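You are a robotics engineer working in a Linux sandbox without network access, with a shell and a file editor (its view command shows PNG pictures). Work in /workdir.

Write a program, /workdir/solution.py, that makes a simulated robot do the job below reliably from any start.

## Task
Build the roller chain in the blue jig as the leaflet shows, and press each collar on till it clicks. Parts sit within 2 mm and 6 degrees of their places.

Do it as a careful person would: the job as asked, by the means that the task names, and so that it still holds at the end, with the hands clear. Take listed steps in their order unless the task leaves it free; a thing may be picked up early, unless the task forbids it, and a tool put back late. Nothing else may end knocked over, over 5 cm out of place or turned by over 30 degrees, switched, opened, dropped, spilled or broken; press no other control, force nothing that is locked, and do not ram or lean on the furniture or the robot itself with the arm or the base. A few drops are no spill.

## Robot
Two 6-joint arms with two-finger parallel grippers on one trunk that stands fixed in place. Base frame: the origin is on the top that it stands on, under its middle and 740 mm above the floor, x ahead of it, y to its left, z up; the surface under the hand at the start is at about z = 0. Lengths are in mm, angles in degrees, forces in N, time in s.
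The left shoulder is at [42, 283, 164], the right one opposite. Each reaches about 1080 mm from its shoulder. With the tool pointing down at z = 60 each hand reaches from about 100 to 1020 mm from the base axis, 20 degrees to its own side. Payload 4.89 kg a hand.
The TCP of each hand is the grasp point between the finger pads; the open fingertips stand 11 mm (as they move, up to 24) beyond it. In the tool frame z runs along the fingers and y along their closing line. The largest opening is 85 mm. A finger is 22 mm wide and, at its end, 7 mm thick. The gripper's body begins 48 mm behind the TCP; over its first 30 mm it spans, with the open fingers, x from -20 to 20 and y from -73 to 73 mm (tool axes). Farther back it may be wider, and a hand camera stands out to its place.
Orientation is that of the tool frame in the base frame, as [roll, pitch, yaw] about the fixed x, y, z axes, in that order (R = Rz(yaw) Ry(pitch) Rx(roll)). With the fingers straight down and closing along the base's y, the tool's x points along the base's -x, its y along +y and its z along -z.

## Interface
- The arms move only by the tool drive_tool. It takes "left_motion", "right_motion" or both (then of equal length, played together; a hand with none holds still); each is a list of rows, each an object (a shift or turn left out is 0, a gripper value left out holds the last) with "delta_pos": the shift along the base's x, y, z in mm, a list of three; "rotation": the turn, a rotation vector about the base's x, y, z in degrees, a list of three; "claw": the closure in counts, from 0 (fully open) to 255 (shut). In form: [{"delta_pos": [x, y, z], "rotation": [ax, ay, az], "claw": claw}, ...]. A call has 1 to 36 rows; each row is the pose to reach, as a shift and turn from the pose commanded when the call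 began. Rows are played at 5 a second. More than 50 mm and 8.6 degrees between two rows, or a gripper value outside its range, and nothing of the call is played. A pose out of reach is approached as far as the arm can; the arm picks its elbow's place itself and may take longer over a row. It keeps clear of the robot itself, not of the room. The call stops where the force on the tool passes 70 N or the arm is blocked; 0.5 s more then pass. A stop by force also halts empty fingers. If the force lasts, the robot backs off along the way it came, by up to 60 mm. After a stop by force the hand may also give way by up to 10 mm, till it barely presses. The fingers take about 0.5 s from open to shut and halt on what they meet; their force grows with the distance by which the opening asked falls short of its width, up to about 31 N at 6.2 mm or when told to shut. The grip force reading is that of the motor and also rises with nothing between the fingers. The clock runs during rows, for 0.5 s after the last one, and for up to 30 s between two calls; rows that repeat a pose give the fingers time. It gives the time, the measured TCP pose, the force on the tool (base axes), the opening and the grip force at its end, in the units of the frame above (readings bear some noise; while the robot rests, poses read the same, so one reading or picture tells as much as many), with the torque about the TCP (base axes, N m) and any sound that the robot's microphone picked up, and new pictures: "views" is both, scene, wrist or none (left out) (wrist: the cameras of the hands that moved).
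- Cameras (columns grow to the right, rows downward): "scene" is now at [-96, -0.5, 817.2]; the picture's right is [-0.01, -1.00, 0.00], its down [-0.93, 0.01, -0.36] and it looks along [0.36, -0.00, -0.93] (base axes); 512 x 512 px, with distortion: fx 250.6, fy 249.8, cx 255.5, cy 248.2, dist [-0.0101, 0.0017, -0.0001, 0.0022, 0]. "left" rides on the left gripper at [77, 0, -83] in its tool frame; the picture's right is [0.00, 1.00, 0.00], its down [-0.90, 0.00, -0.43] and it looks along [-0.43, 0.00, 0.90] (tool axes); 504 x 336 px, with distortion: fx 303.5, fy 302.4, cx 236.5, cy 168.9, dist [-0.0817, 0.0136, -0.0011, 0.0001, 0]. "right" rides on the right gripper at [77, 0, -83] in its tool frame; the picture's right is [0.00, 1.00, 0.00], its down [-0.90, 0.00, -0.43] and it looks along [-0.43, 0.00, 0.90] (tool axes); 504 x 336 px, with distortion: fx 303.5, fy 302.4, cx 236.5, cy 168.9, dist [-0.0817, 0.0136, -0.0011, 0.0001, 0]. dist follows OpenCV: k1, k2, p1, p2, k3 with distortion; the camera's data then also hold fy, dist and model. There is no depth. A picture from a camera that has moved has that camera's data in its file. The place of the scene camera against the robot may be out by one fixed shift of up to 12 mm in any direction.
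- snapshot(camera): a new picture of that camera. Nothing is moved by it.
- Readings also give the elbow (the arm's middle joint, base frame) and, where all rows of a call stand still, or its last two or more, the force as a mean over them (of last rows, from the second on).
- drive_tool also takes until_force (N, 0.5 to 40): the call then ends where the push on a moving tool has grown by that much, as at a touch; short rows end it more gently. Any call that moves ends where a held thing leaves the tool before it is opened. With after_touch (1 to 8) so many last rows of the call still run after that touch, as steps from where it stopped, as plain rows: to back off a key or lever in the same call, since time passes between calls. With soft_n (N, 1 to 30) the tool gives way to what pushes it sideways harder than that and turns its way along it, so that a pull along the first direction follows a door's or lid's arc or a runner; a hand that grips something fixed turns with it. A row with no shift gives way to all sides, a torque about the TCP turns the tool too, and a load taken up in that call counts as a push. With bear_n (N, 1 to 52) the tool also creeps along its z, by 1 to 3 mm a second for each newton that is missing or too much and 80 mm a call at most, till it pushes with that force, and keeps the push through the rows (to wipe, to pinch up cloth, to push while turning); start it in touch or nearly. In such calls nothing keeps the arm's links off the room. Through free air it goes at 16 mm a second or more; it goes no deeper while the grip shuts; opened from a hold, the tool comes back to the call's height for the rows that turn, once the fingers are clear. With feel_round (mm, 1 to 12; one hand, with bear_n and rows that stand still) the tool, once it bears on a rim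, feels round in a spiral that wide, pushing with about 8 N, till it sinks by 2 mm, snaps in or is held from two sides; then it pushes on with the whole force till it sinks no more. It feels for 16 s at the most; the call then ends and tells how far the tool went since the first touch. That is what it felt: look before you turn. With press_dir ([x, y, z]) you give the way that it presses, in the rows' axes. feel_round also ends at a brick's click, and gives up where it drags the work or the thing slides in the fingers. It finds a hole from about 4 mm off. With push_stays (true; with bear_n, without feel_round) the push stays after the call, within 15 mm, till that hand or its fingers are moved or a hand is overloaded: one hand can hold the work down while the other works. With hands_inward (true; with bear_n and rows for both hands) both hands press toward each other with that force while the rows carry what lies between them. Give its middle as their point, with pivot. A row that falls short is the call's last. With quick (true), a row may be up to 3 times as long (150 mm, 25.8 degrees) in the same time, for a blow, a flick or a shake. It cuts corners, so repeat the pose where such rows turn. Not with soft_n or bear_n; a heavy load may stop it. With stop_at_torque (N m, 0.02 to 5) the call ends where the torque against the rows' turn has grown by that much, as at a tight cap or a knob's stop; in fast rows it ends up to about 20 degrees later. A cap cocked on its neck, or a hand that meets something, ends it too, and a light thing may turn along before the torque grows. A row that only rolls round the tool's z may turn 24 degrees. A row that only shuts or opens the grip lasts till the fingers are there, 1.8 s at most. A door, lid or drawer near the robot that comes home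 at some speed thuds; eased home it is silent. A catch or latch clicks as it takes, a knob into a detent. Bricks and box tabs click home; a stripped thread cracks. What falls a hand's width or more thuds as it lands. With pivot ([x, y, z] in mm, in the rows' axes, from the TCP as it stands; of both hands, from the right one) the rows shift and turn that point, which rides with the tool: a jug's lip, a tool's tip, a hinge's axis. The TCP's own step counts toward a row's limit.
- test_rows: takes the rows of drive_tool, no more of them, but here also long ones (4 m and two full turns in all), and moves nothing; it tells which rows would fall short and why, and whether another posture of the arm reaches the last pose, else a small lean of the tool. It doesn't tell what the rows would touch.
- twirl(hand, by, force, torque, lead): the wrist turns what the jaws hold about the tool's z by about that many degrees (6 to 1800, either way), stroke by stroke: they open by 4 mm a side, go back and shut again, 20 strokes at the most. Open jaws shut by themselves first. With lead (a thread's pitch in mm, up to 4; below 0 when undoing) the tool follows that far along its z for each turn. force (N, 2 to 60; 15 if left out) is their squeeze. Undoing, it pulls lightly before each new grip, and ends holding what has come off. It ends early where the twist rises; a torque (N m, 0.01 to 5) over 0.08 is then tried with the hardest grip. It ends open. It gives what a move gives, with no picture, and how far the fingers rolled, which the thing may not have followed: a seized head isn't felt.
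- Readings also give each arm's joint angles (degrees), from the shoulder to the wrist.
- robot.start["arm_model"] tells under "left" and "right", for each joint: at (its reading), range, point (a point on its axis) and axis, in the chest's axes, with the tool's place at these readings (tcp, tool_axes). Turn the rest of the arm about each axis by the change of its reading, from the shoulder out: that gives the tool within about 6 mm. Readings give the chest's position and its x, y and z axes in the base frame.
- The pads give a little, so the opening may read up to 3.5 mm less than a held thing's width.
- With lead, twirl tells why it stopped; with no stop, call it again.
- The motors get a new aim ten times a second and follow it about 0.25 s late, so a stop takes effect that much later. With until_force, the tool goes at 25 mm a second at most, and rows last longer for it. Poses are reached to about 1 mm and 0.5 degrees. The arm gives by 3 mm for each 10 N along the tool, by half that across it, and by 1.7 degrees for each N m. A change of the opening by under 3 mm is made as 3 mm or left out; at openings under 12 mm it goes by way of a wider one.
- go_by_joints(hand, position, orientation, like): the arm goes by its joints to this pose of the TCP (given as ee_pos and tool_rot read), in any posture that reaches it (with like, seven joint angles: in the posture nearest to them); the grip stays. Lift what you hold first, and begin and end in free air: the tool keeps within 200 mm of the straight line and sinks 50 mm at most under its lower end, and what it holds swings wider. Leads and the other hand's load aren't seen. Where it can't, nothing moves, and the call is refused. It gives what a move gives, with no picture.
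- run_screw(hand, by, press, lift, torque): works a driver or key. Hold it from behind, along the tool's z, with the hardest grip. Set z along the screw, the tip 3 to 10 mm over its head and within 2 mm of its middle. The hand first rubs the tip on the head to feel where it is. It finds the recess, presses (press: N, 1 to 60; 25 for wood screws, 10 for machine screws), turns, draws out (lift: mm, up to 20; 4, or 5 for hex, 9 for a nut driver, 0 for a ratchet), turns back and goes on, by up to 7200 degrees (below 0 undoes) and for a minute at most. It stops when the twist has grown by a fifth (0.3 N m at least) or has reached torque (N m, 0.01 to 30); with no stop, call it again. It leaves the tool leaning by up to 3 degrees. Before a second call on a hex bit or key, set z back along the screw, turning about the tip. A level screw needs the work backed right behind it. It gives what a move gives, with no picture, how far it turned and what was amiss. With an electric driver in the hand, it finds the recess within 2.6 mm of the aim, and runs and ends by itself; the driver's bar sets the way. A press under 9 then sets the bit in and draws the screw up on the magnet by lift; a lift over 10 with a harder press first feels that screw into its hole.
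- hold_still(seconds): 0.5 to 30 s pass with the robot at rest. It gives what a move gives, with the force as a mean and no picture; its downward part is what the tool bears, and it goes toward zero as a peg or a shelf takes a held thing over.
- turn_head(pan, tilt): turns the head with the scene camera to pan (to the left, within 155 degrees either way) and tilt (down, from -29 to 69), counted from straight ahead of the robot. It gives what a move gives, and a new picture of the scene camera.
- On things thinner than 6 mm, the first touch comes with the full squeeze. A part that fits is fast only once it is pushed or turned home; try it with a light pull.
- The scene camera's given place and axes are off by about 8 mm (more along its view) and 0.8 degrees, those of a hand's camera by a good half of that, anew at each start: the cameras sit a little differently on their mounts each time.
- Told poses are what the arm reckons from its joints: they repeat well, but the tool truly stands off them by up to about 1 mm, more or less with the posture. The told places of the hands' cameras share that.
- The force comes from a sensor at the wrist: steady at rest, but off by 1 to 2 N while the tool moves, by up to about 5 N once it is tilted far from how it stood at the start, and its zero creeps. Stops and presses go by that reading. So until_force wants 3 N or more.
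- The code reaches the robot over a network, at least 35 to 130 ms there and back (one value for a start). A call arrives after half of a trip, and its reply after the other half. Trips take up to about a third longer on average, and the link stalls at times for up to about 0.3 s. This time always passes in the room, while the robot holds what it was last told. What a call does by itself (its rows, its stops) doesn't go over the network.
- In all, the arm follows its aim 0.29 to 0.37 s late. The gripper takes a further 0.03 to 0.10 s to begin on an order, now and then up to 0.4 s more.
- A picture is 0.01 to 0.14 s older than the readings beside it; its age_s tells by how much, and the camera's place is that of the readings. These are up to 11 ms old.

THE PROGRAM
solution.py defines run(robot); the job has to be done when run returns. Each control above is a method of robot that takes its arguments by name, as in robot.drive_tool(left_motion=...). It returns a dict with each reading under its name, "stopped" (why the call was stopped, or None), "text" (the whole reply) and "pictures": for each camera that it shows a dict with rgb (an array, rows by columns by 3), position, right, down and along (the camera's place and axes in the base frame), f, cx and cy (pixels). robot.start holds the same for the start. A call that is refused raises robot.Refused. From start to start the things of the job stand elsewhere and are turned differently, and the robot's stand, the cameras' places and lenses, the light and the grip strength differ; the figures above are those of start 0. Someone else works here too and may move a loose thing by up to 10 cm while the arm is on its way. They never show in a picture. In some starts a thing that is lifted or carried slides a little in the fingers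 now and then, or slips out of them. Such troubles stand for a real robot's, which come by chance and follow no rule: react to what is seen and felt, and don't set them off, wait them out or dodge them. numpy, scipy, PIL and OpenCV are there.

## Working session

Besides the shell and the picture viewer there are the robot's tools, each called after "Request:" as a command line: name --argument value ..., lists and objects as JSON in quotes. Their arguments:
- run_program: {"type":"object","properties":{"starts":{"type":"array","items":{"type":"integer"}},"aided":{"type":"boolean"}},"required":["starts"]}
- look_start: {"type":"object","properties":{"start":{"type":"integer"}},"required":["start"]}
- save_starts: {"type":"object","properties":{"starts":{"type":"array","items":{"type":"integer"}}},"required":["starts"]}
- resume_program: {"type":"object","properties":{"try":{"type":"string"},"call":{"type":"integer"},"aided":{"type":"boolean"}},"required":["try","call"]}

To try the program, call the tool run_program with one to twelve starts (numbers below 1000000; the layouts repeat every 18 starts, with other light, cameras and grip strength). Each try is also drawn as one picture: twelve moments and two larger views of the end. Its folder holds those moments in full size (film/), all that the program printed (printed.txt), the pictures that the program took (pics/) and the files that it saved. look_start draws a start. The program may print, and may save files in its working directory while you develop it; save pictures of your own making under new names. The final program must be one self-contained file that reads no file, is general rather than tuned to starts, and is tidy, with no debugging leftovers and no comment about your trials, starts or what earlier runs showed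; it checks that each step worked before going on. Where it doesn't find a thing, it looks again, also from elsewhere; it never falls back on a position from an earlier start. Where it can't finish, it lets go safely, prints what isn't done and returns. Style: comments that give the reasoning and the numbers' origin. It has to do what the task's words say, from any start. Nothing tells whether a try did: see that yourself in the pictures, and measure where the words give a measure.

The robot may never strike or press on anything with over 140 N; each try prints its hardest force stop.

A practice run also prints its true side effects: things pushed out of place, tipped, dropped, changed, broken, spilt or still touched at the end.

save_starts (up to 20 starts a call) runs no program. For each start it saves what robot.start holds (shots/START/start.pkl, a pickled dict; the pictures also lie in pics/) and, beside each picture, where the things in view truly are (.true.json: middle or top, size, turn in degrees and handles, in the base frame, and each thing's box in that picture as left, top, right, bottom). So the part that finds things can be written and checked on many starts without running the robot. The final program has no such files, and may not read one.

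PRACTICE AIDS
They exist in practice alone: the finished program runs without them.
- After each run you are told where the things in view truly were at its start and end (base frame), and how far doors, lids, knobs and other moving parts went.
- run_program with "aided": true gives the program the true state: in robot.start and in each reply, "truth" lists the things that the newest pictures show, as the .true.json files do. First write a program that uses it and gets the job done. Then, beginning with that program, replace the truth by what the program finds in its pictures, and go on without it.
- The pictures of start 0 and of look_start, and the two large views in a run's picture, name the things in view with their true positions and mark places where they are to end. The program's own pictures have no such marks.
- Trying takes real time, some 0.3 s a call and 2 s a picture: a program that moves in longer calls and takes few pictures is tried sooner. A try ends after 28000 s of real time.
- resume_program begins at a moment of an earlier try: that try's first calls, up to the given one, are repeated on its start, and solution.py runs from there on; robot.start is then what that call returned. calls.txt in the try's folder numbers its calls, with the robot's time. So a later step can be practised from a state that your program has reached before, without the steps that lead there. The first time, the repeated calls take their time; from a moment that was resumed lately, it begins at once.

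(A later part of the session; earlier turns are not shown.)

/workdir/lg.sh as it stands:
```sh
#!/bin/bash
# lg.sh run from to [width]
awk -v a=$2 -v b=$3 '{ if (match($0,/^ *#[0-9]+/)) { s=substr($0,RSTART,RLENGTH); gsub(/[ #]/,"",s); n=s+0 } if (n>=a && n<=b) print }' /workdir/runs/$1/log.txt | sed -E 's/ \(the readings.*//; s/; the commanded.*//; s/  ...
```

```bash
cd /workdir && sed -n 1,290p src/i_job.py
```

```text
# ---------------------------------------------------------------------------------------------
# The job
# ---------------------------------------------------------------------------------------------

# The leaflet's steps, as each part's seat in the jig's frame.
SEATS = [Part(kind, np.array([x, 0.0, z]), np.eye(3)) for kind, places, z in (
    ("pin", POCKETS, POCKET_FLOOR), ("plate", (-50, 50), JIG_TOP), ("link", (-100, 0, 100), 18.2),
    ("plate", (-50, 50), 38.3), ("collar", POCKETS, 42.4)) for x in places]
NEEDED = Counter(seat.kind for seat in SEATS)
PIN_TOP = POCKET_FLOOR + HEIGHT["pin"]
TRIES = 30  # steps for one seat, which include clearing the jig and standing parts up
LOOKS = 110  # searching views for one seat: enough to go over the whole mat twice
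DETOUR = 80  # what it costs to set a part aside first; it rises each time, lest that go on for ever


def cramp(room):
    """What it costs to have only so much room."""
    return max(0.0, COMFORT - room) ** 2 / 5 if room > 2 else math.inf


def like(pose, others, distance, angle):
    """How many of the other poses are within that distance and that yaw of this one."""
    return sum(np.linalg.norm(pose[:3] - other[:3]) < distance and abs(wrap(pose[3] - other[3])) < angle
               for other in others)


def tried_on(part, attempts):
    """The poses of those attempts that left the part where it is."""
    return [pose for place, pose in attempts if gap(place, part.middle) < 12]


class Job:
    def __init__(self, robot):
        self.robot, self.arms = robot, Arms(robot)
        self.bench = self.cells = self.mat = self.unsearched = None
        self.held = self.grasp = None  # the part in the tool frame, and how it was taken
        self.jigs = {}  # the jig as each arm reckons it
        self.used_views, self.failed_views = [], []  # poses not to repeat
        self.failed_grasps, self.nudges = [], []  # the same, each with where the part was
        self.filled, self.clicks = [], {}  # seats, and for each collar that was pressed whether it clicked
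        self.looks_left, self.detour = LOOKS, DETOUR
        self.shaken = False  # something has fallen near the jig

    # ----- Getting to know the bench -----

    def prepare(self):
        arms = self.arms
        arms.wake()
        scene, jig = self.find_jig()
        self.bench = arms.bench = Bench(scene, jig)
        # The left arm goes first: it has no wall beside it, and the wall's place isn't yet sure.
        arms.swing("right", IDLE_SWING)
        arms.hand = "left"
        pictures = self.calibrate(jig)
        align(scene, self.jigs["left"])
        self.bench = arms.bench = Bench(scene, self.jigs["left"])
        self.cells = self.bench.points[::8, ::8]
        x, y = self.cells[..., 0], self.cells[..., 1]
        # Parts may lie anywhere on the mat before the leaflets, even just inside the fence.
        self.mat = (x > 10) & (x < 580) & (y < self.bench.jig[0][1] + 430)
        for leaflet in self.bench.leaflets:
            self.mat &= leaflet.distance(self.cells) > 0
        self.unsearched = 1.0 * self.mat
        for picture in pictures:
            self.note(picture)
        arms.use("right")
        for picture in self.calibrate(self.jigs["left"]):
            self.note(picture)

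    def find_jig(self):
        pan, tilt = self.robot.start["head pan, tilt"]
        for looks in ((), (pan - 20, tilt - 8), (pan + 20, tilt - 8), (0, 50)):
            reply = self.robot.turn_head(pan=looks[0], tilt=looks[1]) if looks else self.robot.snapshot(camera="scene")
            scene = Picture(reply["pictures"]["scene"], Camera())
            balance([scene])
            place = find_slab(scene, "blue", JIG_HALF, JIG_TOP)
            if place:
                return scene, frame_at(place)
        raise GiveUp("the jig wasn't found")

    def calibrate(self, jig):
        """Looks at the jig from three sides, and from places far apart along it, which fixes its yaw."""
        arms, hand = self.arms, self.arms.hand
        side, pictures = SIDE[hand], []
        views = ((20, 0, 200, 0), (0, -130 * side, 110, 0), (0, 130 * side, 110, 0), (0, 40 * side, 110, 90 * side),
                 (0, 0, 110, -90 * side))
        for lift in (0, 30):
            for x, y, z, yaw in views:
                nearby = (make_pose(jig[0] + (x + dx, y + dy * side, z + lift), yaw + turned)
                          for dx, dy, turned in sorted(product((0, 25, 50), range(0, 201, 25), (0, 20, -20)),
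                                                       key=lambda shift: np.abs(shift).sum()))
                view = next((pose for pose in nearby if arms.room(hand, pose) > 20), None)
                if view is not None:
                    arms.travel(view, lowest=110, look=True)
                    pictures.append(arms.picture)
            if len(pictures) >= 3:
                self.jigs[hand], agreement = calibrate(pictures, jig)
                if agreement > 0.7:
                    return pictures
        raise GiveUp(f"the {hand} hand's camera couldn't be calibrated on the jig")

    def view_quality(self, pose):
        """How well each cell shows from a pose: best a little ahead of the point under the camera."""
        best = pose[:3] - 10 * heading(pose[3])
        return np.exp(-((self.cells[..., :2] - best[:2]) ** 2).sum(2) / (0.85 * pose[2]) ** 2)

    def note(self, picture, close_to=None):
        seen, bare = self.bench.note(picture, close_to)
        empty = cv2.erode(bare.astype(np.uint8), disc(6))[::8, ::8] > 0
        quality = self.view_quality(pose_of(*picture.tool))
        self.unsearched *= np.where(empty, 0, 1 - quality * np.where(seen[::8, ::8], 0.9, 0.3))

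    def suspect(self, place):
        """A part has gone from here, and is most likely near."""
        near = np.exp(-((self.cells[..., :2] - place[:2]) ** 2).sum(2) / 130 ** 2)
        self.unsearched = np.maximum(self.unsearched, self.mat * 3 * near)

    def search(self):
        """Looks where most is still unseen, until all parts are known or nothing is left to see."""
        arms, bench = self.arms, self.bench
        while self.looks_left and NEEDED - Counter(part.kind for part in bench.trusted() + bench.built):
            views = []
            for x, y, yaw in product((120, 190, 260, 330, 400, 460), self.cells[0, ::4, 1], range(0, 360, 45)):
                pose = make_pose((x, y, 220), yaw)
                ahead = (self.cells - pose[:3]) @ heading(yaw)
                gain = (self.unsearched * self.view_quality(pose) * (ahead > -85)).sum()
                gain *= 0.3 ** like(pose, self.used_views, 40, 30)
                if gain > 2:
                    # In mm of travel, a look takes as long as 1500 and a change of hands as 3000.
                    way = gap(pose, arms.pose) + 2 * abs(unwound(arms.hand, pose)[3] - arms.pose[3])
                    views += [(gain / (1500 + way), arms.hand, pose), (gain / (1500 + 3000), OTHER[arms.hand], pose)]
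            views.sort(key=lambda view: -view[0])
            hand, pose = next(((hand, pose) for _, hand, pose in views if arms.room(hand, pose) > 20), (None, None))
            if hand is None:
                return
            self.used_views.append(pose)
            self.looks_left -= 1
            with suppress(NoWay):
                arms.use(hand)
                arms.travel(pose, opening=85, look=True)
                self.note(arms.picture)

    # ----- Taking a part -----

    def seating(self, hand, held, seat, yaw):
        """The cost and the pose of the best way to seat the held part, coming from that yaw."""
        return min(((cramp(self.arms.room(hand, pose)) + abs(unwound(hand, pose)[3] - yaw) / 60, pose)
                    for pose in seating_poses(held, seat.out_of(*self.jigs[hand]))), key=lambda way: way[0])

    def best_grasp(self, part, seat, hands=tuple(SIDE), least=1.0):
        """Weighs the room for arm and fingers, a change of hands and a detour over the mat."""
        arms, relief = self.arms, Relief(self.bench, part.middle, part)
        options = []
        for grasp in grasps_of(part):
            room = relief.room(grasp.pose, grasp.opening)
            if room < least:
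                continue
            grasp.cost += 2 * max(0.0, 8 - max(room, 0)) ** 1.5
            grasp.cost += 30 * like(grasp.pose, tried_on(part, self.failed_grasps), 15, 25)
            for hand in hands:
                turning = abs(unwound(hand, grasp.pose)[3] - arms.pose[3]) / 30 if hand == arms.hand else 25
                options.append(replace(grasp, hand=hand, cost=grasp.cost + turning))
        best = None
        for grasp in sorted(options, key=lambda grasp: grasp.cost):
            if best and grasp.cost > best.cost:
                break
            grasp.cost += cramp(min(arms.room(grasp.hand, at_height(grasp.pose, z), grasp.opening)
                                    for z in (grasp.pose[2], 70, 120)))
            if grasp.cost < (best.cost if best else math.inf) and seat:
                held = part.into(grasp.pose[:3], tool_axes(grasp.pose))
                yaw = unwound(grasp.hand, grasp.pose)[3]
                extra = self.seating(grasp.hand, held, seat, yaw)[0] if grasp.exact else math.inf
                grasp.exact, grasp.cost = extra < self.detour, grasp.cost + min(extra, self.detour)
            if grasp.cost < (best.cost if best else math.inf):
                best = grasp
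        return best

    def look_at(self, part, grasp, z):
        """A close look, from as nearly over the grasp as room and a clear sight allow.

        Gives the picture, and the part if it is found in it.
        """
        arms, bench = self.arms, self.bench
        arms.use(grasp.hand)
        relief, best = Relief(bench, part.middle, part), (math.inf, None)
        aside, lower = (0, 20, -20, 45, -45, 70, -70), (0, -40) if z > HOVER_Z + 40 else (0, 30)
        offsets = np.array(list(product(aside, aside, lower, range(-180, 180, 30), {0, grasp.pose[4]})))
        for offset in sorted(offsets, key=lambda offset: abs(offset).sum()):
            pose, cost = make_pose((*part.middle[:2], z), grasp.pose[3]) + offset, abs(offset).sum() / 10
            if cost < best[0]:
                cost += cramp(arms.room(grasp.hand, pose, grasp.opening)) + 20 * like(pose, self.failed_views, 50, 50)
            if cost < best[0]:
                view = bench.overviews[-1].foreseen((pose[:3], tool_axes(pose)), grasp.opening)
                cost += 80 * (relief.hidden(part, view.eye) + 1 - view.shows(part.body, border=15).mean())
                best = (cost, pose) if cost < best[0] else best
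        if best[1] is None:
            raise Trouble(f"there is no room to look at the {part.kind}")
        self.failed_views.append(best[1])
        arms.travel(best[1], opening=grasp.opening, look=True)
        picture = arms.picture
        self.note(picture, close_to=part.middle)
        again = [other for other in bench.loose if other.kind == part.kind and gap(other.middle, part.middle) < 25]
        return picture, min(again, key=lambda other: gap(other.middle, part.middle), default=None)

    def examine(self, part, seat):
        """The part as measured from close by."""
        bench = self.bench

        def plan():
            # What hasn't been seen from close by counts as an obstacle, so the fingers' room is no bar yet.
            grasp = self.best_grasp(part, seat, least=-math.inf)
            if grasp is None:
                bench.refuted.append(part)
                raise Trouble(f"the {part.kind} is out of reach")
            return grasp

        earlier = list(self.failed_views)
        far, found = self.look_at(part, plan(), 190)
        if found:
            part = found
            near, found = self.look_at(part, plan(), HOVER_Z)
            bench.loose = [other for other in bench.loose if other is not found]
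            found = measure([far, near], found or part, bench.floors(part))
        if not found or found.score < 0.55:
            bench.refuted.append(part)
            self.suspect(part.middle)
            raise Trouble(f"the {part.kind} isn't where it was")
        self.failed_views = earlier
        bench.loose.append(found)
        return found

    def best_push(self, part):
        """The pose from which to push a part free, and by how much: along itself, along what is near it or aslant."""
        arms, relief = self.arms, Relief(self.bench, part.middle, part, by_feel=False)

        def jam(shift):
            """How deep the part would be pushed into things, which would then be shoved along."""
            return float(np.clip(-relief.clearance(part.body + shift, part.body[:, 2] + 2).min(), 0, 4))

        @cache
        def outcome(shift):
            grasp = self.best_grasp(part.moved(shift), None)
            return (min(grasp.cost, 240) if grasp else 300) / 3

        ways = {*(bearing(part.axes[:, 2 if part.kind == "pin" else 0]) + np.arange(0, 360, 30))}
        for _, (place, axes) in self.bench.fixtures():
            ways.update(bearing(axes[:, 0]) + np.arange(0, 360, 90) if gap(place, part.middle) < 220 else ())
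        pushes, earlier = [], tried_on(part, self.nudges)
        for ahead in map(heading, ways):
            steps = np.arange(0, 49, 6)[:, None] * ahead
            jams = np.cumsum([max(0.0, jam(step) - jam(0)) for step in steps])
            for start in pushes_of(part, ahead):
                if relief.room(start, 0) >= 1:
                    rubs = np.cumsum([max(0.0, 3 - relief.room(start + np.r_[step, 0, 0], 0)) ** 2 for step in steps])
                    costs = 6 * jams + 3 * rubs + abs(start[4]) / 2 + 30 * like(start, earlier, 20, 360)
                    pushes += [(costs[k] + 0.6 * k, start, steps[k]) for k in (3, 5, 8)]
        best = (math.inf, None, 0 * UP)
        for cost, start, shift in sorted(pushes, key=lambda push: push[0]):
            if cost < best[0]:
                cost += cramp(min(arms.room(arms.hand, at_height(start + np.r_[step, 0, 0], z))
                                  for step in (0 * shift, shift) for z in (start[2], HOVER_Z))) / 4
            if cost < best[0] and cost + outcome(tuple(shift)) < best[0]:
                best = (cost + outcome(tuple(shift)), start, shift)
        return best[1:]

    def nudge(self, part):
        """Frees a part that can't be gripped: the shut fingertips push it to where it can be."""
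        arms, bench = self.arms, self.bench
        bench.loose.remove(part)
        start, shift = self.best_push(part)
        bench.loose.append(part.moved(shift / 2))
        if start is None:
            raise Trouble(f"there is no room to take the {part.kind}")
        self.nudges.append((part.middle, start))
        start = unwound(arms.hand, start)
        arms.travel(at_height(start, start[2] + HEIGHT[part.kind] + 15), opening=0)
        # The height of a part that leans is unsure, so the floor beside it is felt for.
        arms.go(at_height(start, start[2] - 3 * (1 < part.lean < 50)), step=5, touch=4)
        if arms.tool()[0][2] < start[2] + 3:
            arms.go(arms.pose + np.r_[shift, 0, 0], step=5, touch=8)
            arms.go(arms.pose - np.r_[shift / 10, 0, 0])
        arms.rise()

    def take(self, part, seat):
        """Picks the part up, for that seat if there is one."""
        arms, bench = self.arms, self.bench
        part = self.examine(part, seat)
        grasp = self.best_grasp(part, seat, [arms.hand])
        # Where it won't come, pushes take turns with two grasps each.
        if grasp is None or len(tried_on(part, self.failed_grasps)) > 2 + 2 * len(tried_on(part, self.nudges)):
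```

```bash
cd /workdir && sed -n 291,545p src/i_job.py; cat src/z_dev.py; cat off.py; cat t52.py; cat t49.py
```

```text
            self.nudge(part)
            raise Trouble(f"the {part.kind} had to be pushed free")
        pose = unwound(arms.hand, grasp.pose)
        self.failed_grasps.append((part.middle, pose))
        arms.travel(at_height(pose, pose[2] + HEIGHT[part.kind] + 15), opening=grasp.opening)
        # A floor that was only estimated is felt for.
        if arms.go(at_height(pose, pose[2] - 5 * (part.floor > 1 and not grasp.exact)), step=5, touch=5):
            # Fingers that met a floor but are well down the part's sides can still lift it.
            short = arms.tool()[0][2] - pose[2]
            tips = pose[2] + short + (finger_points(grasp.width) @ tool_axes(pose)[2]).min()
            if short > 3 and (short > 8 or tips > part.body[:, 2].max() - 2):
                raise Trouble(f"the fingers met something on the way to the {part.kind}")
            grasp.exact &= short <= 3
        try:
            arms.grip(grasp.width, grasp.width if grasp.exact else min(grasp.width, WIDTH[part.kind]))
        except Trouble:
            arms.release(grasp.opening)
            raise
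        bench.loose.remove(part)
        self.held, self.grasp = squared(part.into(*arms.tool())), grasp

    # ----- Putting it down -----

    @property
    def carrying_height(self):
        return max(HOVER_Z, CLEAR_Z + np.linalg.norm(self.held.body[:, ::2], axis=1).max()
                   if abs(self.grasp.pose[4]) > 10 else CLEAR_Z + self.held.body[:, 2].max())

    def free_place(self, pitch):
        """The nearest pose that puts the held part on free mat, where the left arm reaches it well."""
        def can_be_stood_up(pose):
            grasp = self.best_grasp(settled(self.held.out_of(pose[:3], tool_axes(pose))), None, least=6)
            return grasp is not None and grasp.rights and grasp.cost < 70

        arms, bench, level = self.arms, self.bench, hanging(self.held, pitch)
        fingers = finger_points(arms.width) @ tool_axes(make_pose((0, 0, 0), 0, pitch))[2]
        offset = -np.r_[level.middle[:2], min(level.floor, fingers.min())]
        space = cv2.distanceTransform(bench.bare.astype(np.uint8), cv2.DIST_L2, 5)[::8, ::8] * bench.CELL
        for other in bench.loose:
            space = np.minimum(space, np.linalg.norm(self.cells[..., None, :2] - other.body[::4, :2], axis=3).min(2))
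        space -= 0 if level.kind in ROUND else PITCH / 2
        costs = np.linalg.norm(self.cells - arms.pose[:3] * (1, 1, 0), axis=2) + 12 * np.maximum(0, 55 - space)
        for spot in self.cells[space > 25][np.argsort(costs[space > 25])]:
            if min(arms.room("left", make_pose(spot + z * UP, yaw)) for z in (30, 130) for yaw in (0, -90)) < COMFORT:
                continue
            poses = [unwound(arms.hand, make_pose(spot + turn(UP, yaw) @ offset, yaw, pitch))
                     for yaw in arms.pose[3] + np.arange(0, 360, 20)]
            poses = [pose for pose in poses
                     if all(arms.room(arms.hand, at_height(pose, z), arms.width) > 18 for z in (pose[2], 120))]
            relief = Relief(bench, spot) if poses else None
            for pose in sorted(poses, key=lambda pose: abs(pose[3] - arms.pose[3])):
                if relief.room(pose, self.grasp.opening) > 6 and (not level.lying or can_be_stood_up(pose)):
                    return pose
        return None

    def set_aside(self):
        """Stands the held part upright on the mat; where the arm can't lean so far, it is only moved."""
        arms, pitch = self.arms, float(np.clip(upright_pitch(self.held), *PITCH_RANGE))
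        pitches = (pitch, 0.8 * pitch, self.grasp.pose[4]) if self.grasp.rights else (self.grasp.pose[4],)
        pose = next((pose for pose in map(self.free_place, pitches) if pose is not None), None)
        if pose is None:
            raise Trouble("there is no free place on the mat")
        arms.travel(at_height(pose, pose[2] + 14), self.carrying_height)
        arms.go(at_height(pose, pose[2] - 8), step=2.5, touch=4)
        self.bench.loose.append(settled(self.held.out_of(*arms.tool())))
        self.let_go()
        self.detour += DETOUR / 2
        arms.rise()

    def let_go(self):
        """A grasp counts as failed until it has brought its part to a place."""
        self.arms.release(self.grasp.opening)
        self.failed_grasps.pop()

    def has_slid(self):
        """Whether the newest picture shows the held part elsewhere in the fingers than it was taken."""
        picture = self.arms.picture
        expected = self.held.out_of(*picture.tool)
        found = fit_part([picture], expected, (2, 0.4, 0.3, 0, 4, 0.5), (5, 3, 2, 1.5), picture.tool[1])
        moved = np.linalg.norm(picture.pixels(found.body) - picture.pixels(expected.body), axis=1)
        return found.score < 0.55 or moved.mean() > 4

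    def insert(self, seat):
        """Lowers the held part on to its seat by feel and lets go, unless it has slid or won't go on."""
        arms, kind = self.arms, self.held.kind
        pose = unwound(arms.hand, self.seating(arms.hand, self.held, seat, arms.pose[3])[1])
        way_in = JIG_TOP - POCKET_FLOOR if kind == "pin" else PIN_TOP - seat.origin[2]
        arms.clicked = False
        try:
            arms.travel(at_height(pose, self.carrying_height), self.carrying_height, look=True)
            if self.has_slid():
                raise Trouble(f"the {kind} has slid in the fingers")
            # The part's place is least sure along the fingers' width, so a miss is sought there first.
            for shift in ((0, 0), (1, 0), (-1, 0), (0, 0.8), (0, -0.8), (2, 0), (-2, 0)):
                aim = pose + np.r_[tool_axes(pose)[:, :2] @ shift * (0.8 if kind == "pin" else 1.3), 0, 0]
                over = at_height(aim, pose[2] + way_in + 5)
                arms.go(over)
                arms.go(at_height(aim, pose[2] - 2), step=3, touch=6)
                # A pin that missed stands 3.8 mm higher, on the pocket's rim; the others 12 mm or more.
                if arms.tool()[0][2] - pose[2] < (2.6 if kind == "pin" else 4):
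                    break
                arms.rise(over[2])
            else:
                raise Trouble(f"the {kind} wouldn't go on to its seat")
            self.let_go()
        except Slipped:
            # Lost over its seat, it may have dropped on to it.
            if gap(arms.pose, pose) > 30:
                raise
            self.shaken = True
        arms.rise()
        arms.go(at_height(pose, HOVER_Z), opening=self.grasp.opening, look=True)
        if not self.sits(seat):
            raise Slipped(f"the {kind} isn't on its seat")
        self.set_filled([*self.filled, seat])

    def sits(self, seat):
        """Whether the newest picture shows a part on that seat."""
        picture, target = self.arms.picture, seat.out_of(*self.jigs[self.arms.hand])
        found = fit_part([picture], target, (1.5, 1.5, 0, 0, 0, 0 if seat.kind in ROUND else 2), (4, 3, 2, 1.5))
        # An empty pocket or a bare pin has round edges too, but not the part's colour.
        colour = picture.at(picture.colour(COLOUR[seat.kind]), found.origin + FACE[seat.kind] @ found.axes.T)
        return found.score > 0.58 and colour.mean() > 0.5 and gap(found.origin, target.origin) < 2.2

    def set_filled(self, seats):
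        self.filled, self.bench.built = seats, [seat.out_of(*self.bench.jig) for seat in seats]
        self.looks_left, self.detour = LOOKS, DETOUR

    def over(self, seat):
        """A roomy pose over a seat for the working hand, turned as little as need be."""
        arms = self.arms
        place = seat.out_of(*self.jigs[arms.hand]).origin
        poses = [unwound(arms.hand, make_pose((*place[:2], HOVER_Z), yaw))
                 for yaw in arms.pose[3] + np.arange(0, 360, 30)]
        return min(poses, key=lambda pose: cramp(arms.room(arms.hand, pose)) + abs(pose[3] - arms.pose[3]) / 30)

    def check_pins(self):
        """A falling part may have knocked over a pin that no plate holds yet."""
        for seat in self.filled:
            held = any(other.kind == "plate" and gap(other.origin, seat.origin) < PITCH for other in self.filled)
            if seat.kind == "pin" and not held:
                self.arms.travel(self.over(seat), opening=85, look=True)
                if not self.sits(seat):
                    self.set_filled([other for other in self.filled if other is not seat])
                    self.suspect(self.arms.pose)
        self.shaken = False

    def press(self, seat):
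        """A gripped collar slides in the pads before it clicks, so the fingertips push on its top."""
        arms = self.arms
        pose = at_height(self.over(seat), seat.top[2] + tip_reach(0))
        # Collars click at about 21 N; 40 N is the most that a touch may be set to.
        for force in (30, 36, 40):
            if arms.clicked:
                break
            arms.travel(at_height(pose, pose[2] + 10), opening=2 * SHANK_RADIUS + 3)
            # The arm gives 0.3 mm for each N, so the aim lies that much deeper.
            arms.go(at_height(pose, pose[2] - 0.3 * force - 4), step=1.5, touch=force)
            arms.rise()
        self.clicks[seat] = arms.clicked

    # ----- The steps -----

    def handiest(self, parts, seat):
        def cost(part):
            grasp = self.best_grasp(part, seat, least=-math.inf)
            unsure = 200 * (1 - part.score) + 100 * self.bench.doubt(part)
            return grasp.cost + gap(part.middle, self.arms.pose) / 40 + unsure if grasp else math.inf
        return min(parts, key=cost)

    def work_on(self, seat):
        """Does the next thing that this seat needs."""
        arms, bench = self.arms, self.bench
        if arms.holding:
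            return self.set_aside()
        if seat in self.filled:
            return self.press(seat)
        self.search()
        if not any(part.kind == seat.kind for part in bench.trusted()):
            self.unsearched = 1.0 * self.mat
            self.search()
        wanted = {other.kind for other in SEATS if other not in self.filled}
        blocking = [part for part in bench.trusted() if part.kind in wanted and bench.in_the_way(part)]
        parts = [part for part in bench.loose if part.kind == seat.kind]
        if blocking:
            self.take(self.handiest(blocking, None), None)
        elif self.shaken:
            self.check_pins()
        elif parts:
            self.take(self.handiest(parts, seat), seat)
            if self.grasp.exact:
                self.insert(seat)
        else:
            raise GiveUp(f"no {seat.kind} was found")

    def next_seat(self):
        done = {kind: self.clicks if kind == "collar" else self.filled for kind in NEEDED}
        return next((seat for seat in SEATS if seat not in done[seat.kind]), None)

    def build(self):
        """Works on the first seat of the leaflet that isn't done, until none is left."""
        tries = Counter()
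        while seat := self.next_seat():
            tries[seat] += 1
            if tries[seat] > TRIES:
                raise GiveUp(f"a {seat.kind} couldn't be put in")
            try:
                self.work_on(seat)
            except Trouble as trouble:
                print(f"Trying again, as {trouble}.")
                if isinstance(trouble, Slipped):
                    self.suspect(self.arms.pose)
                    self.shaken |= gap(self.arms.pose, self.bench.jig[0]) < 200
                    if self.held.kind == "plate":
                        self.bench.plate_falls.append(self.arms.pose)
                with suppress(Trouble):
                    self.arms.rise()

    def finish(self):
        """Puts down what is still held, if need be right where the hand is, and parks."""
        arms = self.arms
        with suppress(Trouble):
            if arms.holding:
                self.set_aside()
        with suppress(Trouble):
            if arms.holding:
                arms.go(at_height(arms.pose, 10), step=4, touch=4)
        with suppress(Trouble):
            if arms.holding:
                arms.release(self.grasp.opening)
            arms.rise()
            if self.bench:
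                arms.travel(parked(arms.hand, 0))

    def report(self):
        missing = Counter(seat.kind for seat in SEATS if seat not in self.filled)
        silent = sum(seat.kind == "collar" and not self.clicks.get(seat) for seat in self.filled)
        faults = [f"{count} {kind}(s) not put in" for kind, count in missing.items()]
        faults += [f"{silent} collar(s) not heard to click"] if silent else []
        return f"Not done: {', '.join(faults)}." if faults else "The chain is built, and every collar clicked."


def run(robot):
    job = Job(robot)
    try:
        job.prepare()
        job.build()
    except (GiveUp, Trouble, robot.Refused) as reason:
        print(f"Giving up, as {reason}.")
    finally:
        job.finish()
    print(job.report())


# ======== development wrapper ========
import pickle, traceback, time as _time
np.set_printoptions(precision=1, suppress=True, linewidth=200)
LOG = []
def log(*a):
    LOG.append(' '.join(str(x) for x in a))
def _f(x):
    if isinstance(x, Part): return f"{x.kind}{x.middle.round(1).tolist()} y{bearing(x.axes[:,0]):.0f} l{x.lean:.0f} s{x.score:.2f}"
    if isinstance(x, Grasp): return f"G({x.hand} {x.pose.round(1).tolist()} o{x.opening} c{x.cost:.0f} {'E' if x.exact else 'rough'})"
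    if isinstance(x, np.ndarray): return str(x.round(1).tolist())
    if isinstance(x, Picture): return 'pic'
    if isinstance(x, (tuple, list)): return '(' + ', '.join(_f(y) for y in x) + ')'
    if isinstance(x, float): return f'{x:.2f}'
    return str(x)
LIMIT = [560]; CALLS = [0]; JOB = []; FRESH = [False]; RNG = []; DROP = 0.0
def dump():
    import copy
    j = copy.copy(JOB[0]); j.robot = None; j.arms = copy.copy(j.arms); j.arms.robot = None
    if j.bench is None: return
    j.bench = j.arms.bench = copy.copy(j.bench); j.bench.overviews = []
    def plain(o):
        if type(o).__module__ == __name__ or type(o).__name__ in ('Job', 'Arms', 'Bench', 'Leaflet', 'Slab', 'Part', 'Camera', 'Grasp'):
            return ('__obj__', type(o).__name__, plain(o.__dict__))
        if isinstance(o, dict): return {k: plain(v) for k, v in o.items() if k != 'pictures' and isinstance(k, str)}
        if type(o) in (list, tuple): return type(o)(plain(v) for v in o)
        return o
    import gzip
    with gzip.open(f's{CALLS[0]:03d}.pkl.gz', 'wb', 1) as f: pickle.dump(plain(j), f)
def _held(): return _f(JOB[0].held) + ' ' + _f(JOB[0].grasp)
def _wrap(owner, name, args=True):
    fn = getattr(owner, name) if isinstance(owner, type) else owner[name]
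    def w(*a, **k):
        b = a[1:] if isinstance(owner, type) else a
        try: r = fn(*a, **k)
        except Exception as e:
            log(f"#{CALLS[0]} {name}", _f(b) if args else '', 'RAISED', repr(e)); dump(); raise
        if name == 'take': FRESH[0] = True
        log(f"#{CALLS[0]} {name}", _f(b) if args else '', '->', _held() if name == 'take' else _f(r)); return r
    setattr(owner, name, w) if isinstance(owner, type) else owner.__setitem__(name, w)
for _n in ('look_at', 'take', 'nudge', 'set_aside', 'has_slid', 'insert', 'sits', 'press', 'handiest', 'check_pins'): _wrap(Job, _n)
for _n in ('measure', 'calibrate'): _wrap(globals(), _n, False)
class Spy:
    def __init__(s, r): s.r, s.start, s.Refused, s.n = r, r.start, r.Refused, 0
    def __getattr__(s, n):
        def f(**k):
            h = 'left' if 'left_motion' in k else 'right'
            s.n += 1
            if s.n == LIMIT[0]: raise GiveUp('dev limit')
            drop = n == 'drive_tool' and JOB[0].arms.holding and FRESH[0] and 'until_force' not in k and len(k[h + '_motion']) > 4
            if drop: FRESH[0] = False
            if drop and RNG[0].random() < DROP * (1 if JOB[0].held.kind == 'plate' else 0.2):
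                rows = k[h + '_motion']; m = int(RNG[0].integers(3, min(len(rows), 11)))
                rows = [dict(r) for r in rows[:m + 2]]
                for r in rows[m - 1:]: r['claw'] = claw_for(min(85, JOB[0].arms.holding + 12))
                s.r.drive_tool(**{h + '_motion': rows}, views='none')
                L = dict(s.r.drive_tool(**{h + '_motion': [{'claw': 255}] * 4}, views='wrist')); CALLS[0] += 2
                L['stopped'] = 'injected'; log('DROPPED', JOB[0].held.kind, [(t['centre'], t['yaw'], t['tilt']) for t in L.get('truth', []) if JOB[0].held.kind in t['name'] and 'centre' in t and gap(t['centre'], L[h + '_ee_pos']) < 100 and t['name'][-4:] not in ('rest', 'oard')])
            else:
                L = getattr(s.r, n)(**k); CALLS[0] += 1
            extra = [l[:130] for l in L['text'].split('\n') if l.startswith('heard') or 'out of reach' in l or (l.startswith('stopped') and 'as much as was asked' not in l)]
            if n == 'drive_tool':
                log(f"   #{CALLS[0]} t{L['time']:.0f} {h[0]} n{len(k[h+'_motion'])}", L[h + '_ee_pos'], f"y{wrap(L[h+'_tool_rot'][2]-180):.0f} w{L[h+'_width']}", 'F' + str(L[h + '_wrist_force']) if 'until_force' in k or 'bear_n' in k else '', 'TOUCH' if L['stopped'] else '', 'PIC' if L.get('pictures') else '', *extra)
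            if L.get('pictures'):
                pickle.dump({'L': L, 'cams': {h: c.__dict__ for h, c in JOB[0].arms.cameras.items()}}, open(f'c{CALLS[0]:03d}.pkl', 'wb'))
            return L
        return f
_init = Job.__init__
def _init2(self, robot): JOB.append(self); _init(self, robot)
Job.__init__ = _init2
_print = print
def print(*a):
    log('PRINT', *a)
    if 'Trying' not in a[0]: _print(f'#{CALLS[0]}', *a)
_run = run
def run(robot):
    RNG.append(np.random.default_rng(int(1000 * np.abs(robot.start['left_ee_pos']).sum())))
    try: _run(Spy(robot))
    except Exception: log(traceback.format_exc()); _print(traceback.format_exc()[-600:])
    finally:
        open('log.txt', 'w').write('\n'.join(LOG))
        j = JOB[0]; _print('time', j.arms.reply['time'], 'calls', CALLS[0])
        pickle.dump({'jigs': j.jigs, 'cams': {h: c.__dict__ for h, c in j.arms.cameras.items()}}, open('cal.pkl', 'wb'))
import glob,json,pickle,numpy as np,cv2,sys,time
from PIL import Image, ImageDraw
import lib0,data
from scipy.optimize import least_squares
src=''.join(open(f).read() for f in sorted(glob.glob('/workdir/src/[a-z]_*.py')) if not f.endswith('z_dev.py'))
exec(compile(src,'sol','exec'),globals())
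np.set_printoptions(precision=2,suppress=True,linewidth=160)
def tool_of(d):
    A=np.array([d['right'],d['down'],d['along']]); R=A.T@CAMERA_AXES
    return d['position']-R@CAMERA_PLACE,R
def pic(path,cam,opening=85.):
    d=lib0.load(path[:-4] if path.endswith('.png') else path); return Picture(d,cam,None if 'scene' in path else tool_of(d),opening)
def draw(p,parts,sc=2,col=None):
    im=cv2.resize(p.data['rgb'],None,fx=sc,fy=sc,interpolation=cv2.INTER_CUBIC)
    for q in parts:
        O=placed(seen_outline(p,q),q.origin,q.axes) if hasattr(q,'kind') else q
        U=(p.pixels(O[:,0])+.5)*sc-.5
        for u in U:
            if 0<=u[0]<im.shape[1]-1 and 0<=u[1]<im.shape[0]-1: im[int(round(u[1])),int(round(u[0]))]=col or (255,0,0)
        if hasattr(q,'kind'): cv2.putText(im,f'{q.kind[:3]} {q.score:.2f}',(int(U[:,0].max()),int(U[:,1].mean())),0,.4,(255,255,0))
    return im
def sheet(ims,cols,out='/workdir/v/a.png'):
    h=max(i.shape[0] for i in ims); w=max(i.shape[1] for i in ims); W=Image.new('RGB',(w*cols,h*((len(ims)+cols-1)//cols)))
    for k,i in enumerate(ims): W.paste(Image.fromarray(np.ascontiguousarray(i)),(k%cols*w,k//cols*h))
    W.save(out)
def cpic(run,n,hand=None):
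    D=pickle.load(open(f'/workdir/runs/{run}/c{n:03d}.pkl','rb')); L=D['L']
    hand=hand or [h for h in L['pictures']][0]
    cam=Camera()
    if hand in D['cams']: cam.__dict__.update(D['cams'][hand])
    if hand=='scene': return Picture(L['pictures'][hand],cam),L
    tool=(np.array(L[hand+'_ee_pos'],float),Rotation.from_euler('xyz',L[hand+'_tool_rot'],degrees=True).as_matrix())
    return Picture(L['pictures'][hand],cam,tool,L[hand+'_width']),L
def lab(im,t):
    im=np.ascontiguousarray(im); cv2.putText(im,str(t),(4,14),0,.5,(255,255,0)); return im
def state(run,n):
    import gzip
    def un(o):
        if type(o) is tuple and len(o)==3 and isinstance(o[0],str) and o[0]=='__obj__':
            x=object.__new__(globals()[o[1]]); x.__dict__.update(un(o[2])); return x
        if isinstance(o,dict): return {k:un(v) for k,v in o.items()}
        if type(o) in (list,tuple): return type(o)(un(v) for v in o)
        return o
    j=un(pickle.load(gzip.open(f'/workdir/runs/{run}/s{n:03d}.pkl.gz'))); j.arms.bench=j.bench; return j
NAMES={'chain pin':'pin','outer plate':'plate','roller link':'link','collar':'collar'}
def crop(p,c,half=45,sc=2,parts=()):
    u=p.pixels(np.array(c,float)); im=draw(p,parts,sc); x,y=(u*sc).astype(int); h=half*sc
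    im=np.pad(im,((h,h),(h,h),(0,0))); return np.ascontiguousarray(im[y:y+2*h,x:x+2*h])
def odd(runs,kind=None):
    for run in runs:
        for f in sorted(glob.glob(f'/workdir/runs/{run}/c[0-9]*.pkl')):
            n=int(f[-7:-4])
            if n<20: continue
            p,L=cpic(run,n)
            if p.tool is None: continue
            for t in L.get('truth',[]):
                if t['name'] in NAMES and 20<t['tilt']<160 and t['centre'][2]<50 and kind in(None,NAMES[t['name']]) and p.shows(np.array([t['centre']],float),15)[0]: yield run,n,p,t
# ---- camera faults for the benchmark, and gains for old runs ----
import os
FAULT=os.environ.get('FAULT','')
def degrade(rgb,seed=0):
    if not FAULT: return rgb
    x=rgb.astype(np.float32)
    for f in FAULT.split(','):
        k,v=f.split('='); v=float(v)
        if k in 'rgb': x[...,'rgb'.index(k)]*=v
        if k=='e': x*=v
        if k=='s': x=cv2.GaussianBlur(x,(0,0),v)
        if k=='n': x+=np.random.default_rng(seed).normal(0,v,x.shape)
    return x.clip(0,255).round().astype(np.uint8)
def _raw(run,n,hand=None):
    D=pickle.load(open(f'/workdir/runs/{run}/c{n:03d}.pkl','rb')); L=D['L']
    hand=hand or [h for h in L['pictures']][0]
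    L['pictures'][hand]['rgb']=degrade(L['pictures'][hand]['rgb'],n)
    cam=Camera()
    if hand in D['cams']: cam.__dict__.update(D['cams'][hand])
    if hand=='scene': return Picture(L['pictures'][hand],cam),L,hand
    tool=(np.array(L[hand+'_ee_pos'],float),Rotation.from_euler('xyz',L[hand+'_tool_rot'],degrees=True).as_matrix())
    return Picture(L['pictures'][hand],cam,tool,L[hand+'_width']),L,hand
def numbers(run): return sorted(int(f.split('/')[-1][1:-4]) for f in glob.glob(f'/workdir/runs/{run}/c[0-9]*.pkl'))
@cache
def first_pictures(run):
    P={}
    last=[int(l.split()[0][1:]) for l in open(f'/workdir/runs/{run}/log.txt') if ' calibrate ' in l]
    for n in numbers(run)[:30]:
        if last and n>last[-1]: break
        p,L,h=_raw(run,n); P.setdefault(h,[]).append(p)
    return {h:ps[:5] for h,ps in P.items()}
@cache
def gains_of(run,hand):
    ps=first_pictures(run)[hand]; cam=Camera(); cal=pickle.load(open(f'/workdir/runs/{run}/cal.pkl','rb'))
    if hand!='scene': cam.shift,cam.rotation=cal['cams'][hand]['shift'],cal['cams'][hand]['rotation']
    ps=[Picture(p.data,cam,p.tool,p.opening) for p in ps]; balance(ps)
    if hand!='scene':
        face=placed(np.concatenate([segment((-140,y,JIG_TOP),(140,y,JIG_TOP),30) for y in (-18,18)]),*cal['jigs'][hand])[:,0]
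        cam.tint=float(np.median(np.concatenate([p.at(p.chroma,face)[p.shows(face)] for p in ps])[:,0]))+.35
    return cam.gains,cam.tint
def cpic(run,n,hand=None):
    p,L,hand=_raw(run,n,hand)
    if 'gains' in Camera().__dict__ and (FAULT or int(run[:3])<18 or hand=='scene'): p.camera.gains,p.camera.tint=gains_of(run,hand)
    return p,L
def job_at(run):
    """A job after its survey, from a stored run."""
    class Stub: start=pickle.load(open('/workdir/shots/0/start.pkl','rb'))
    cal=pickle.load(open(f'/workdir/runs/{run}/cal.pkl','rb')); ns=numbers(run)
    scene,_=cpic(run,ns[0],'scene'); align(scene,cal['jigs']['left'])
    j=Job(Stub); j.bench=j.arms.bench=B=Bench(scene,cal['jigs']['left']); j.jigs=cal['jigs']
    j.cells=B.points[::8,::8]
    first=int(next(l for l in open(f'/workdir/runs/{run}/log.txt') if ' handiest ' in l).split()[0][1:])
    for n in ns[1:]:
        if n<=first:
            p,L=cpic(run,n)
            if p.tool[0][2]>150: B.note(p)
    j.arms.hand='left'; j.arms.aims['left']=(B.jig[0]+100*UP,tool_axes(make_pose((0,0,0),-90)))
    return j
def slabs_at(run,n):
    import os
    f=f'/workdir/runs/{run}/slabs{n}.pkl'
    slabs=[Slab("wood", REST_SOLIDS, 0.0), Slab("white", BOARD_SOLIDS, BOARD_TOP)]
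    if os.path.exists(f):
        for s,v in zip(slabs,pickle.load(open(f,'rb'))): s.values=v
        return slabs
    for k in numbers(run)[1:]:
        if 21<k<=n:
            p,L=cpic(run,k)
            for s in slabs: s.follow(p)
    pickle.dump([s.values for s in slabs],open(f,'wb'))
    return slabs
def state2(run,n):
    j=state(run,n)
    if not hasattr(j.bench,'slabs'):
        j.bench.slabs=slabs_at(run,n); j.failed_grasps=[]; j.nudges=[]
    j.arms.idle={hand: np.concatenate([*arm_balls(hand, parked(hand, IDLE_SWING)), HEAD_MOUNT]) for hand in SIDE}
    return j
def fmt(x):
    if isinstance(x, Part): return f"{x.kind}{x.middle.round(1).tolist()} y{bearing(x.axes[:,0]):.0f} l{x.lean:.0f} s{x.score:.2f}"
    if isinstance(x, Grasp): return f"G({x.hand} {x.pose.round(1).tolist()} o{x.opening} c{x.cost:.0f} {'E' if x.exact else 'rough'})"
    return str(x)
from off import *
run='040_start132'; ims=[]
for n in numbers(run):
    if n<272: continue
    p,L=cpic(run,n)
    for t in L['truth']:
        if t['name']=='outer plate' and gap(t['centre'],(298,-225))<25 and p.shows(np.array([t['centre']],float),20)[0]:
            plan=Plan(p); F=[q for q in find_parts(plan,True) if gap(q.middle,t['centre'])<30]
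            print(n,t['centre'],t['yaw'],t['tilt'],p.tool[0].round(),[fmt(q) for q in F])
            if len(ims)<15: ims.append(lab(crop(p,t['centre'],45,3,F),n))
sheet(ims,5)
from off import *
for arg in sys.argv[1:]:
    run,n,kind=arg.split(':'); n=int(n); j=state2(run,n)
    print(run,n,[None if s.values is None else s.values.round(1) for s in j.bench.slabs], j.arms.hand)
    for part in j.bench.loose:
        if part.kind==kind:
            seat=next(s for s in SEATS[len(j.filled):] if s.kind==kind)
            t0=time.time(); g=j.best_grasp(part,seat); t1=time.time()
            j.bench.loose.remove(part); p=j.best_push(part); j.bench.loose.insert(0,part)
            print('  ',fmt(part),fmt(g),'push',p,f'{t1-t0:.1f} {time.time()-t1:.1f}s', j.bench.floors(part))
```

```bash
cd /workdir && ./ev.sh 040_start132 270 560 | cut -c1-220 | head -90; cat ev.sh
```

```text
#271 IN plate -50
#298 take plate[296.4, -211.9, 6.6] y-89 l40 l 183.8, -41.6 o85 c149 rough
  ! the part slipped out of the fingers.
#330 check_pins
PRINT Giving up, as no plate was found.
PRINT Not done: 1 plate(s) not put in, 4 collar(s) not put in.
#!/bin/bash
# ev.sh run [from to]: events only
./lg.sh $1 ${2:-0} ${3:-9999} 400 | grep -E "^DROPPED|^PRINT|^#[0-9]+ (take|insert|check_pins|press|set_aside|tip_over)" | grep -v "RAISED" | sed -E 's/^(#[0-9]+) take \(([a-z]+\[[^]]*\] y[-0-9]+( l[0-9]+)?).*G\(([lr])[a-z]+ \[[^,]*,[^,]*,[^,]*, ([^]]*)\] o([0-9.]+) (c[0-9]+ [a-zE]+)\)/\1 take \2 \4 \5 o\6 \7/; s/ insert \(([a-z]+)\[([-0-9]+).*/ IN \1 \2/; s/PRINT Trying again, as /  ! /; s/ \(\) -> None//; s/ press \(.*/ press/' | uniq -c | sed -E 's/^ +1 //'
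```

```bash
cd /workdir && ./lg.sh 040_start132 271 560 210 | grep -v "^   #" | head -60; python3 t52.py | cut -c1-220
```

```text
#271 sits (plate[-50, 0, 40.4] y0 s1.00) -> True
#271 insert (plate[-50, 0, 40.4] y0 s1.00) -> None
#293 handiest ((plate[296.4, -211.9, 6.6] y-89 l40 s0.90), plate[50, 0, 40.4] y0 s1.00) -> plate[296.4, -211.9, 6.6] y-89 l40 s0.90
#294 look_at (plate[296.4, -211.9, 6.6] y-89 l40 s0.90, G(left [299.6, -211.9, 21, 180.9, -44.6] o85 c122 rough), 190) -> (pic, plate[300, -210, 9.8] y90 l12 s0.91)
#295 look_at (plate[300, -210, 9.8] y90 l12 s0.91, G(left [303.6, -210, 23.9, 179.8, 17.3] o85 c115 rough), 90.00) -> (pic, plate[299.2, -210.3, 9] y-91 l9 s0.85)
#295 measure  -> plate[299.8, -209.8, 10.1] y-86 l8 s0.66
#298 take (plate[296.4, -211.9, 6.6] y-89 l40 s0.90, plate[50, 0, 40.4] y0 s1.00) -> plate[5.6, 0, 25] y90 l142 s0.66 G(left [302.1, -209.6, 21, 183.8, -41.6] o85 c149 rough)
#299 set_aside () RAISED Slipped('the part slipped out of the fingers')
PRINT Trying again, as the part slipped out of the fingers.
#330 check_pins () -> None
PRINT Giving up, as no plate was found.
PRINT Not done: 1 plate(s) not put in, 4 collar(s) not put in.
272 [299.0, -210.0, 9.0] -90.0 137 [ 260. -140.  220.] ['pin[296.1, -180.4, 36.2] y0 l0 s0.19', 'pin[297.8, -205.6, 36.2] y-0 l0 s0.26', 'link[300.4, -206.3, 10.1] y-90 l0 s0.49', 'link[298.1, -210.6, 11.9] y94 l90 s0.47
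278 [299.0, -210.0, 9.0] -90.0 137 [190. -12. 220.] ['pin[299.8, -231.1, 5.5] y-14 l95 s0.30', 'plate[298.7, -206.1, 11.9] y85 l90 s0.53']
284 [299.0, -210.0, 9.0] -90.0 137 [ 119. -268.  221.] []
286 [299.0, -210.0, 9.0] -90.0 137 [400. -12. 220.] ['plate[296.4, -211.9, 6.6] y-89 l40 s0.90', 'plate[301.1, -206.7, 14.5] y-90 l43 s0.90', 'plate[310.6, -197.6, 28.0] y-93 l22 s0.75']
288 [299.0, -210.0, 9.0] -90.0 137 [ 260. -396.  221.] ['pin[302.1, -235.0, 22.1] y-0 l0 s0.27', 'pin[299.9, -216.2, 22.2] y0 l0 s0.27']
289 [299.0, -210.0, 9.0] -90.0 137 [ 190. -268.  220.] ['link[296.0, -212.4, 11.9] y84 l90 s0.52']
291 [299.0, -210.0, 9.0] -90.0 137 [ 460. -332.  220.] []
294 [299.0, -210.0, 9.0] -90.0 137 [ 296. -212.  190.] ['pin[301.9, -236.1, 22.1] y0 l0 s0.28', 'pin[301.9, -184.4, 22.2] y-0 l0 s0.23', 'plate[299.7, -210.0, 8.9] y90 l12 s0.90', 'plate[300.0, -210.0, 9.8] y90 l12 s0.91
295 [299.0, -210.0, 9.0] -90.0 137 [ 300. -210.   90.] ['plate[299.2, -210.3, 9.0] y-91 l9 s0.85', 'plate[299.8, -210.2, 10.1] y-90 l9 s0.80', 'link[301.9, -210.0, 11.9] y97 l90 s0.30']
301 [298.0, -237.0, 10.0] -91.0 132 [ 330. -204.  221.] ['plate[297.7, -236.5, 8.3] y-90 l8 s0.90', 'plate[298.1, -236.4, 9.4] y-89 l10 s0.90']
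302 [298.0, -237.0, 10.0] -91.0 132 [ 400. -205.  220.] ['plate[296.8, -236.7, 9.0] y-88 l19 s0.90', 'plate[299.0, -236.6, 12.5] y88 l15 s0.90', 'plate[305.2, -236.0, 22.0] y82 l15 s0.88']
303 [298.0, -237.0, 10.0] -91.0 132 [ 260. -204.  219.] ['pin[302.0, -211.9, 22.1] y0 l0 s0.45', 'pin[299.0, -263.9, 22.2] y-0 l0 s0.31', 'link[301.8, -238.1, 2.3] y88 l29 s0.72', 'link[303.4, -233.4, 18.7] y87 l14 s0.43
304 [298.0, -237.0, 10.0] -91.0 132 [ 259. -396.  220.] ['pin[298.1, -255.7, 22.1] y0 l0 s0.23', 'pin[297.6, -224.4, 22.2] y-0 l0 s0.23', 'link[291.1, -239.4, 7.2] y89 l35 s0.78', 'link[300.6, -249.7, 19.0] y88 l15 s0.49
305 [298.0, -237.0, 10.0] -91.0 132 [260. -76. 220.] ['pin[300.2, -209.7, 22.1] y-0 l0 s0.29', 'pin[297.4, -250.2, 22.2] y-0 l0 s0.24', 'link[301.1, -236.9, 4.1] y-93 l17 s0.54', 'link[301.1, -224.3, 24.1] y-89 l0 s0.40'
306 [298.0, -237.0, 10.0] -91.0 132 [ 460. -268.  219.] ['plate[296.9, -237.0, 10.1] y-93 l34 s0.94', 'plate[301.2, -237.3, 15.1] y92 l29 s0.94', 'plate[308.0, -238.0, 23.0] y97 l25 s0.92']
308 [298.0, -237.0, 10.0] -91.0 132 [330.  52. 220.] ['pin[299.6, -220.0, 22.2] y0 l0 s0.35']
309 [298.0, -237.0, 10.0] -91.0 132 [260.  52. 220.] ['pin[296.0, -225.6, 5.5] y-8 l95 s0.42']
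312 [298.0, -237.0, 10.0] -91.0 132 [ 190. -140.  220.] ['pin[276.3, -229.5, 36.2] y-0 l0 s0.34', 'pin[297.1, -256.2, 5.5] y-6 l95 s0.60', 'plate[290.6, -229.0, 11.9] y93 l90 s0.62']
314 [298.0, -237.0, 10.0] -91.0 132 [ 120. -268.  219.] ['pin[301.8, -251.0, 5.5] y-4 l95 s0.61']
320 [298.0, -237.0, 10.0] -91.0 132 [ 120. -204.  220.] ['pin[299.6, -253.6, 5.5] y3 l95 s0.64']
322 [298.0, -237.0, 10.0] -91.0 132 [460. -12. 220.] []
326 [298.0, -237.0, 10.0] -91.0 132 [ 260. -268.  220.] ['pin[298.5, -223.5, 22.1] y-0 l0 s0.41', 'pin[297.9, -265.6, 22.2] y-0 l0 s0.35', 'link[301.3, -234.2, -2.9] y88 l29 s0.70', 'link[295.7, -236.9, 11.9] y90 l90 s0.
329 [298.0, -237.0, 10.0] -91.0 132 [ 460. -204.  220.] ['plate[294.3, -238.5, 6.4] y-88 l34 s0.93', 'plate[299.9, -236.7, 13.4] y-93 l27 s0.92', 'plate[308.4, -233.7, 24.0] y-97 l21 s0.89']
331 [298.0, -237.0, 10.0] -91.0 132 [ 330. -140.  220.] ['link[300.6, -234.0, 10.2] y-90 l0 s0.60', 'link[305.7, -231.4, 18.0] y-90 l10 s0.64', 'link[301.0, -236.5, 11.9] y89 l90 s0.48']
333 [298.0, -237.0, 10.0] -91.0 132 [ 400. -332.  220.] ['plate[292.4, -234.5, 2.1] y84 l26 s0.91', 'plate[298.0, -237.0, 10.6] y87 l17 s0.83', 'plate[306.6, -241.0, 24.0] y90 l10 s0.76']
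336 [298.0, -237.0, 10.0] -91.0 132 [ 190. -332.  220.] ['pin[298.3, -247.1, 5.5] y173 l95 s0.65', 'plate[288.9, -238.6, 11.9] y85 l90 s0.70']
338 [298.0, -237.0, 10.0] -91.0 132 [189. -76. 220.] []
339 [298.0, -237.0, 10.0] -91.0 132 [ 190. -332.  220.] ['pin[294.0, -256.0, 5.5] y-167 l95 s0.29', 'pin[301.9, -216.3, 5.5] y-167 l95 s0.57', 'link[293.8, -235.0, 11.9] y83 l90 s0.40', 'plate[291.2, -243.0, 11.9] y96 l9
340 [298.0, -237.0, 10.0] -91.0 132 [ 460. -332.  219.] ['plate[294.5, -229.9, -3.1] y86 l7 s0.65', 'plate[299.0, -238.9, 12.8] y88 l14 s0.65', 'plate[306.9, -248.5, 32.1] y87 l0 s0.49', 'link[299.9, -236.8, 11.9] y96 l9
344 [298.0, -237.0, 10.0] -91.0 132 [ 120. -204.  220.] ['pin[302.1, -252.8, 5.5] y-4 l95 s0.67']
352 [298.0, -237.0, 10.0] -91.0 132 [ 260. -268.  220.] ['pin[300.2, -211.5, 22.1] y0 l0 s0.52', 'pin[298.8, -265.1, 22.1] y-0 l0 s0.45', 'pin[297.5, -207.6, 36.2] y0 l0 s0.23', 'link[301.4, -237.0, 1.3] y89 l29 s0.80', 
354 [298.0, -237.0, 10.0] -91.0 132 [ 330. -460.  220.] []
356 [298.0, -237.0, 10.0] -91.0 132 [190.  53. 220.] ['pin[300.5, -216.4, 22.1] y-0 l0 s0.16', 'pin[296.5, -261.7, 5.5] y-6 l95 s0.73', 'pin[296.2, -227.8, 5.5] y168 l95 s0.59', 'plate[290.4, -228.3, 11.9] y93 l90 s0.68'
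358 [298.0, -237.0, 10.0] -91.0 132 [ 330. -460.  220.] ['pin[298.1, -252.9, 22.2] y-0 l0 s0.27', 'link[291.7, -242.8, 9.8] y89 l35 s0.84']
359 [298.0, -237.0, 10.0] -91.0 132 [ 330. -396.  220.] ['pin[298.3, -253.2, 22.2] y-0 l0 s0.25', 'link[293.5, -241.1, 8.1] y92 l24 s0.66', 'link[294.8, -251.3, 20.8] y93 l23 s0.59']
365 [298.0, -237.0, 10.0] -91.0 132 [ 120. -204.  219.] ['pin[299.4, -254.4, 5.5] y-3 l95 s0.65', 'plate[289.5, -234.9, 11.9] y87 l90 s0.69']
```

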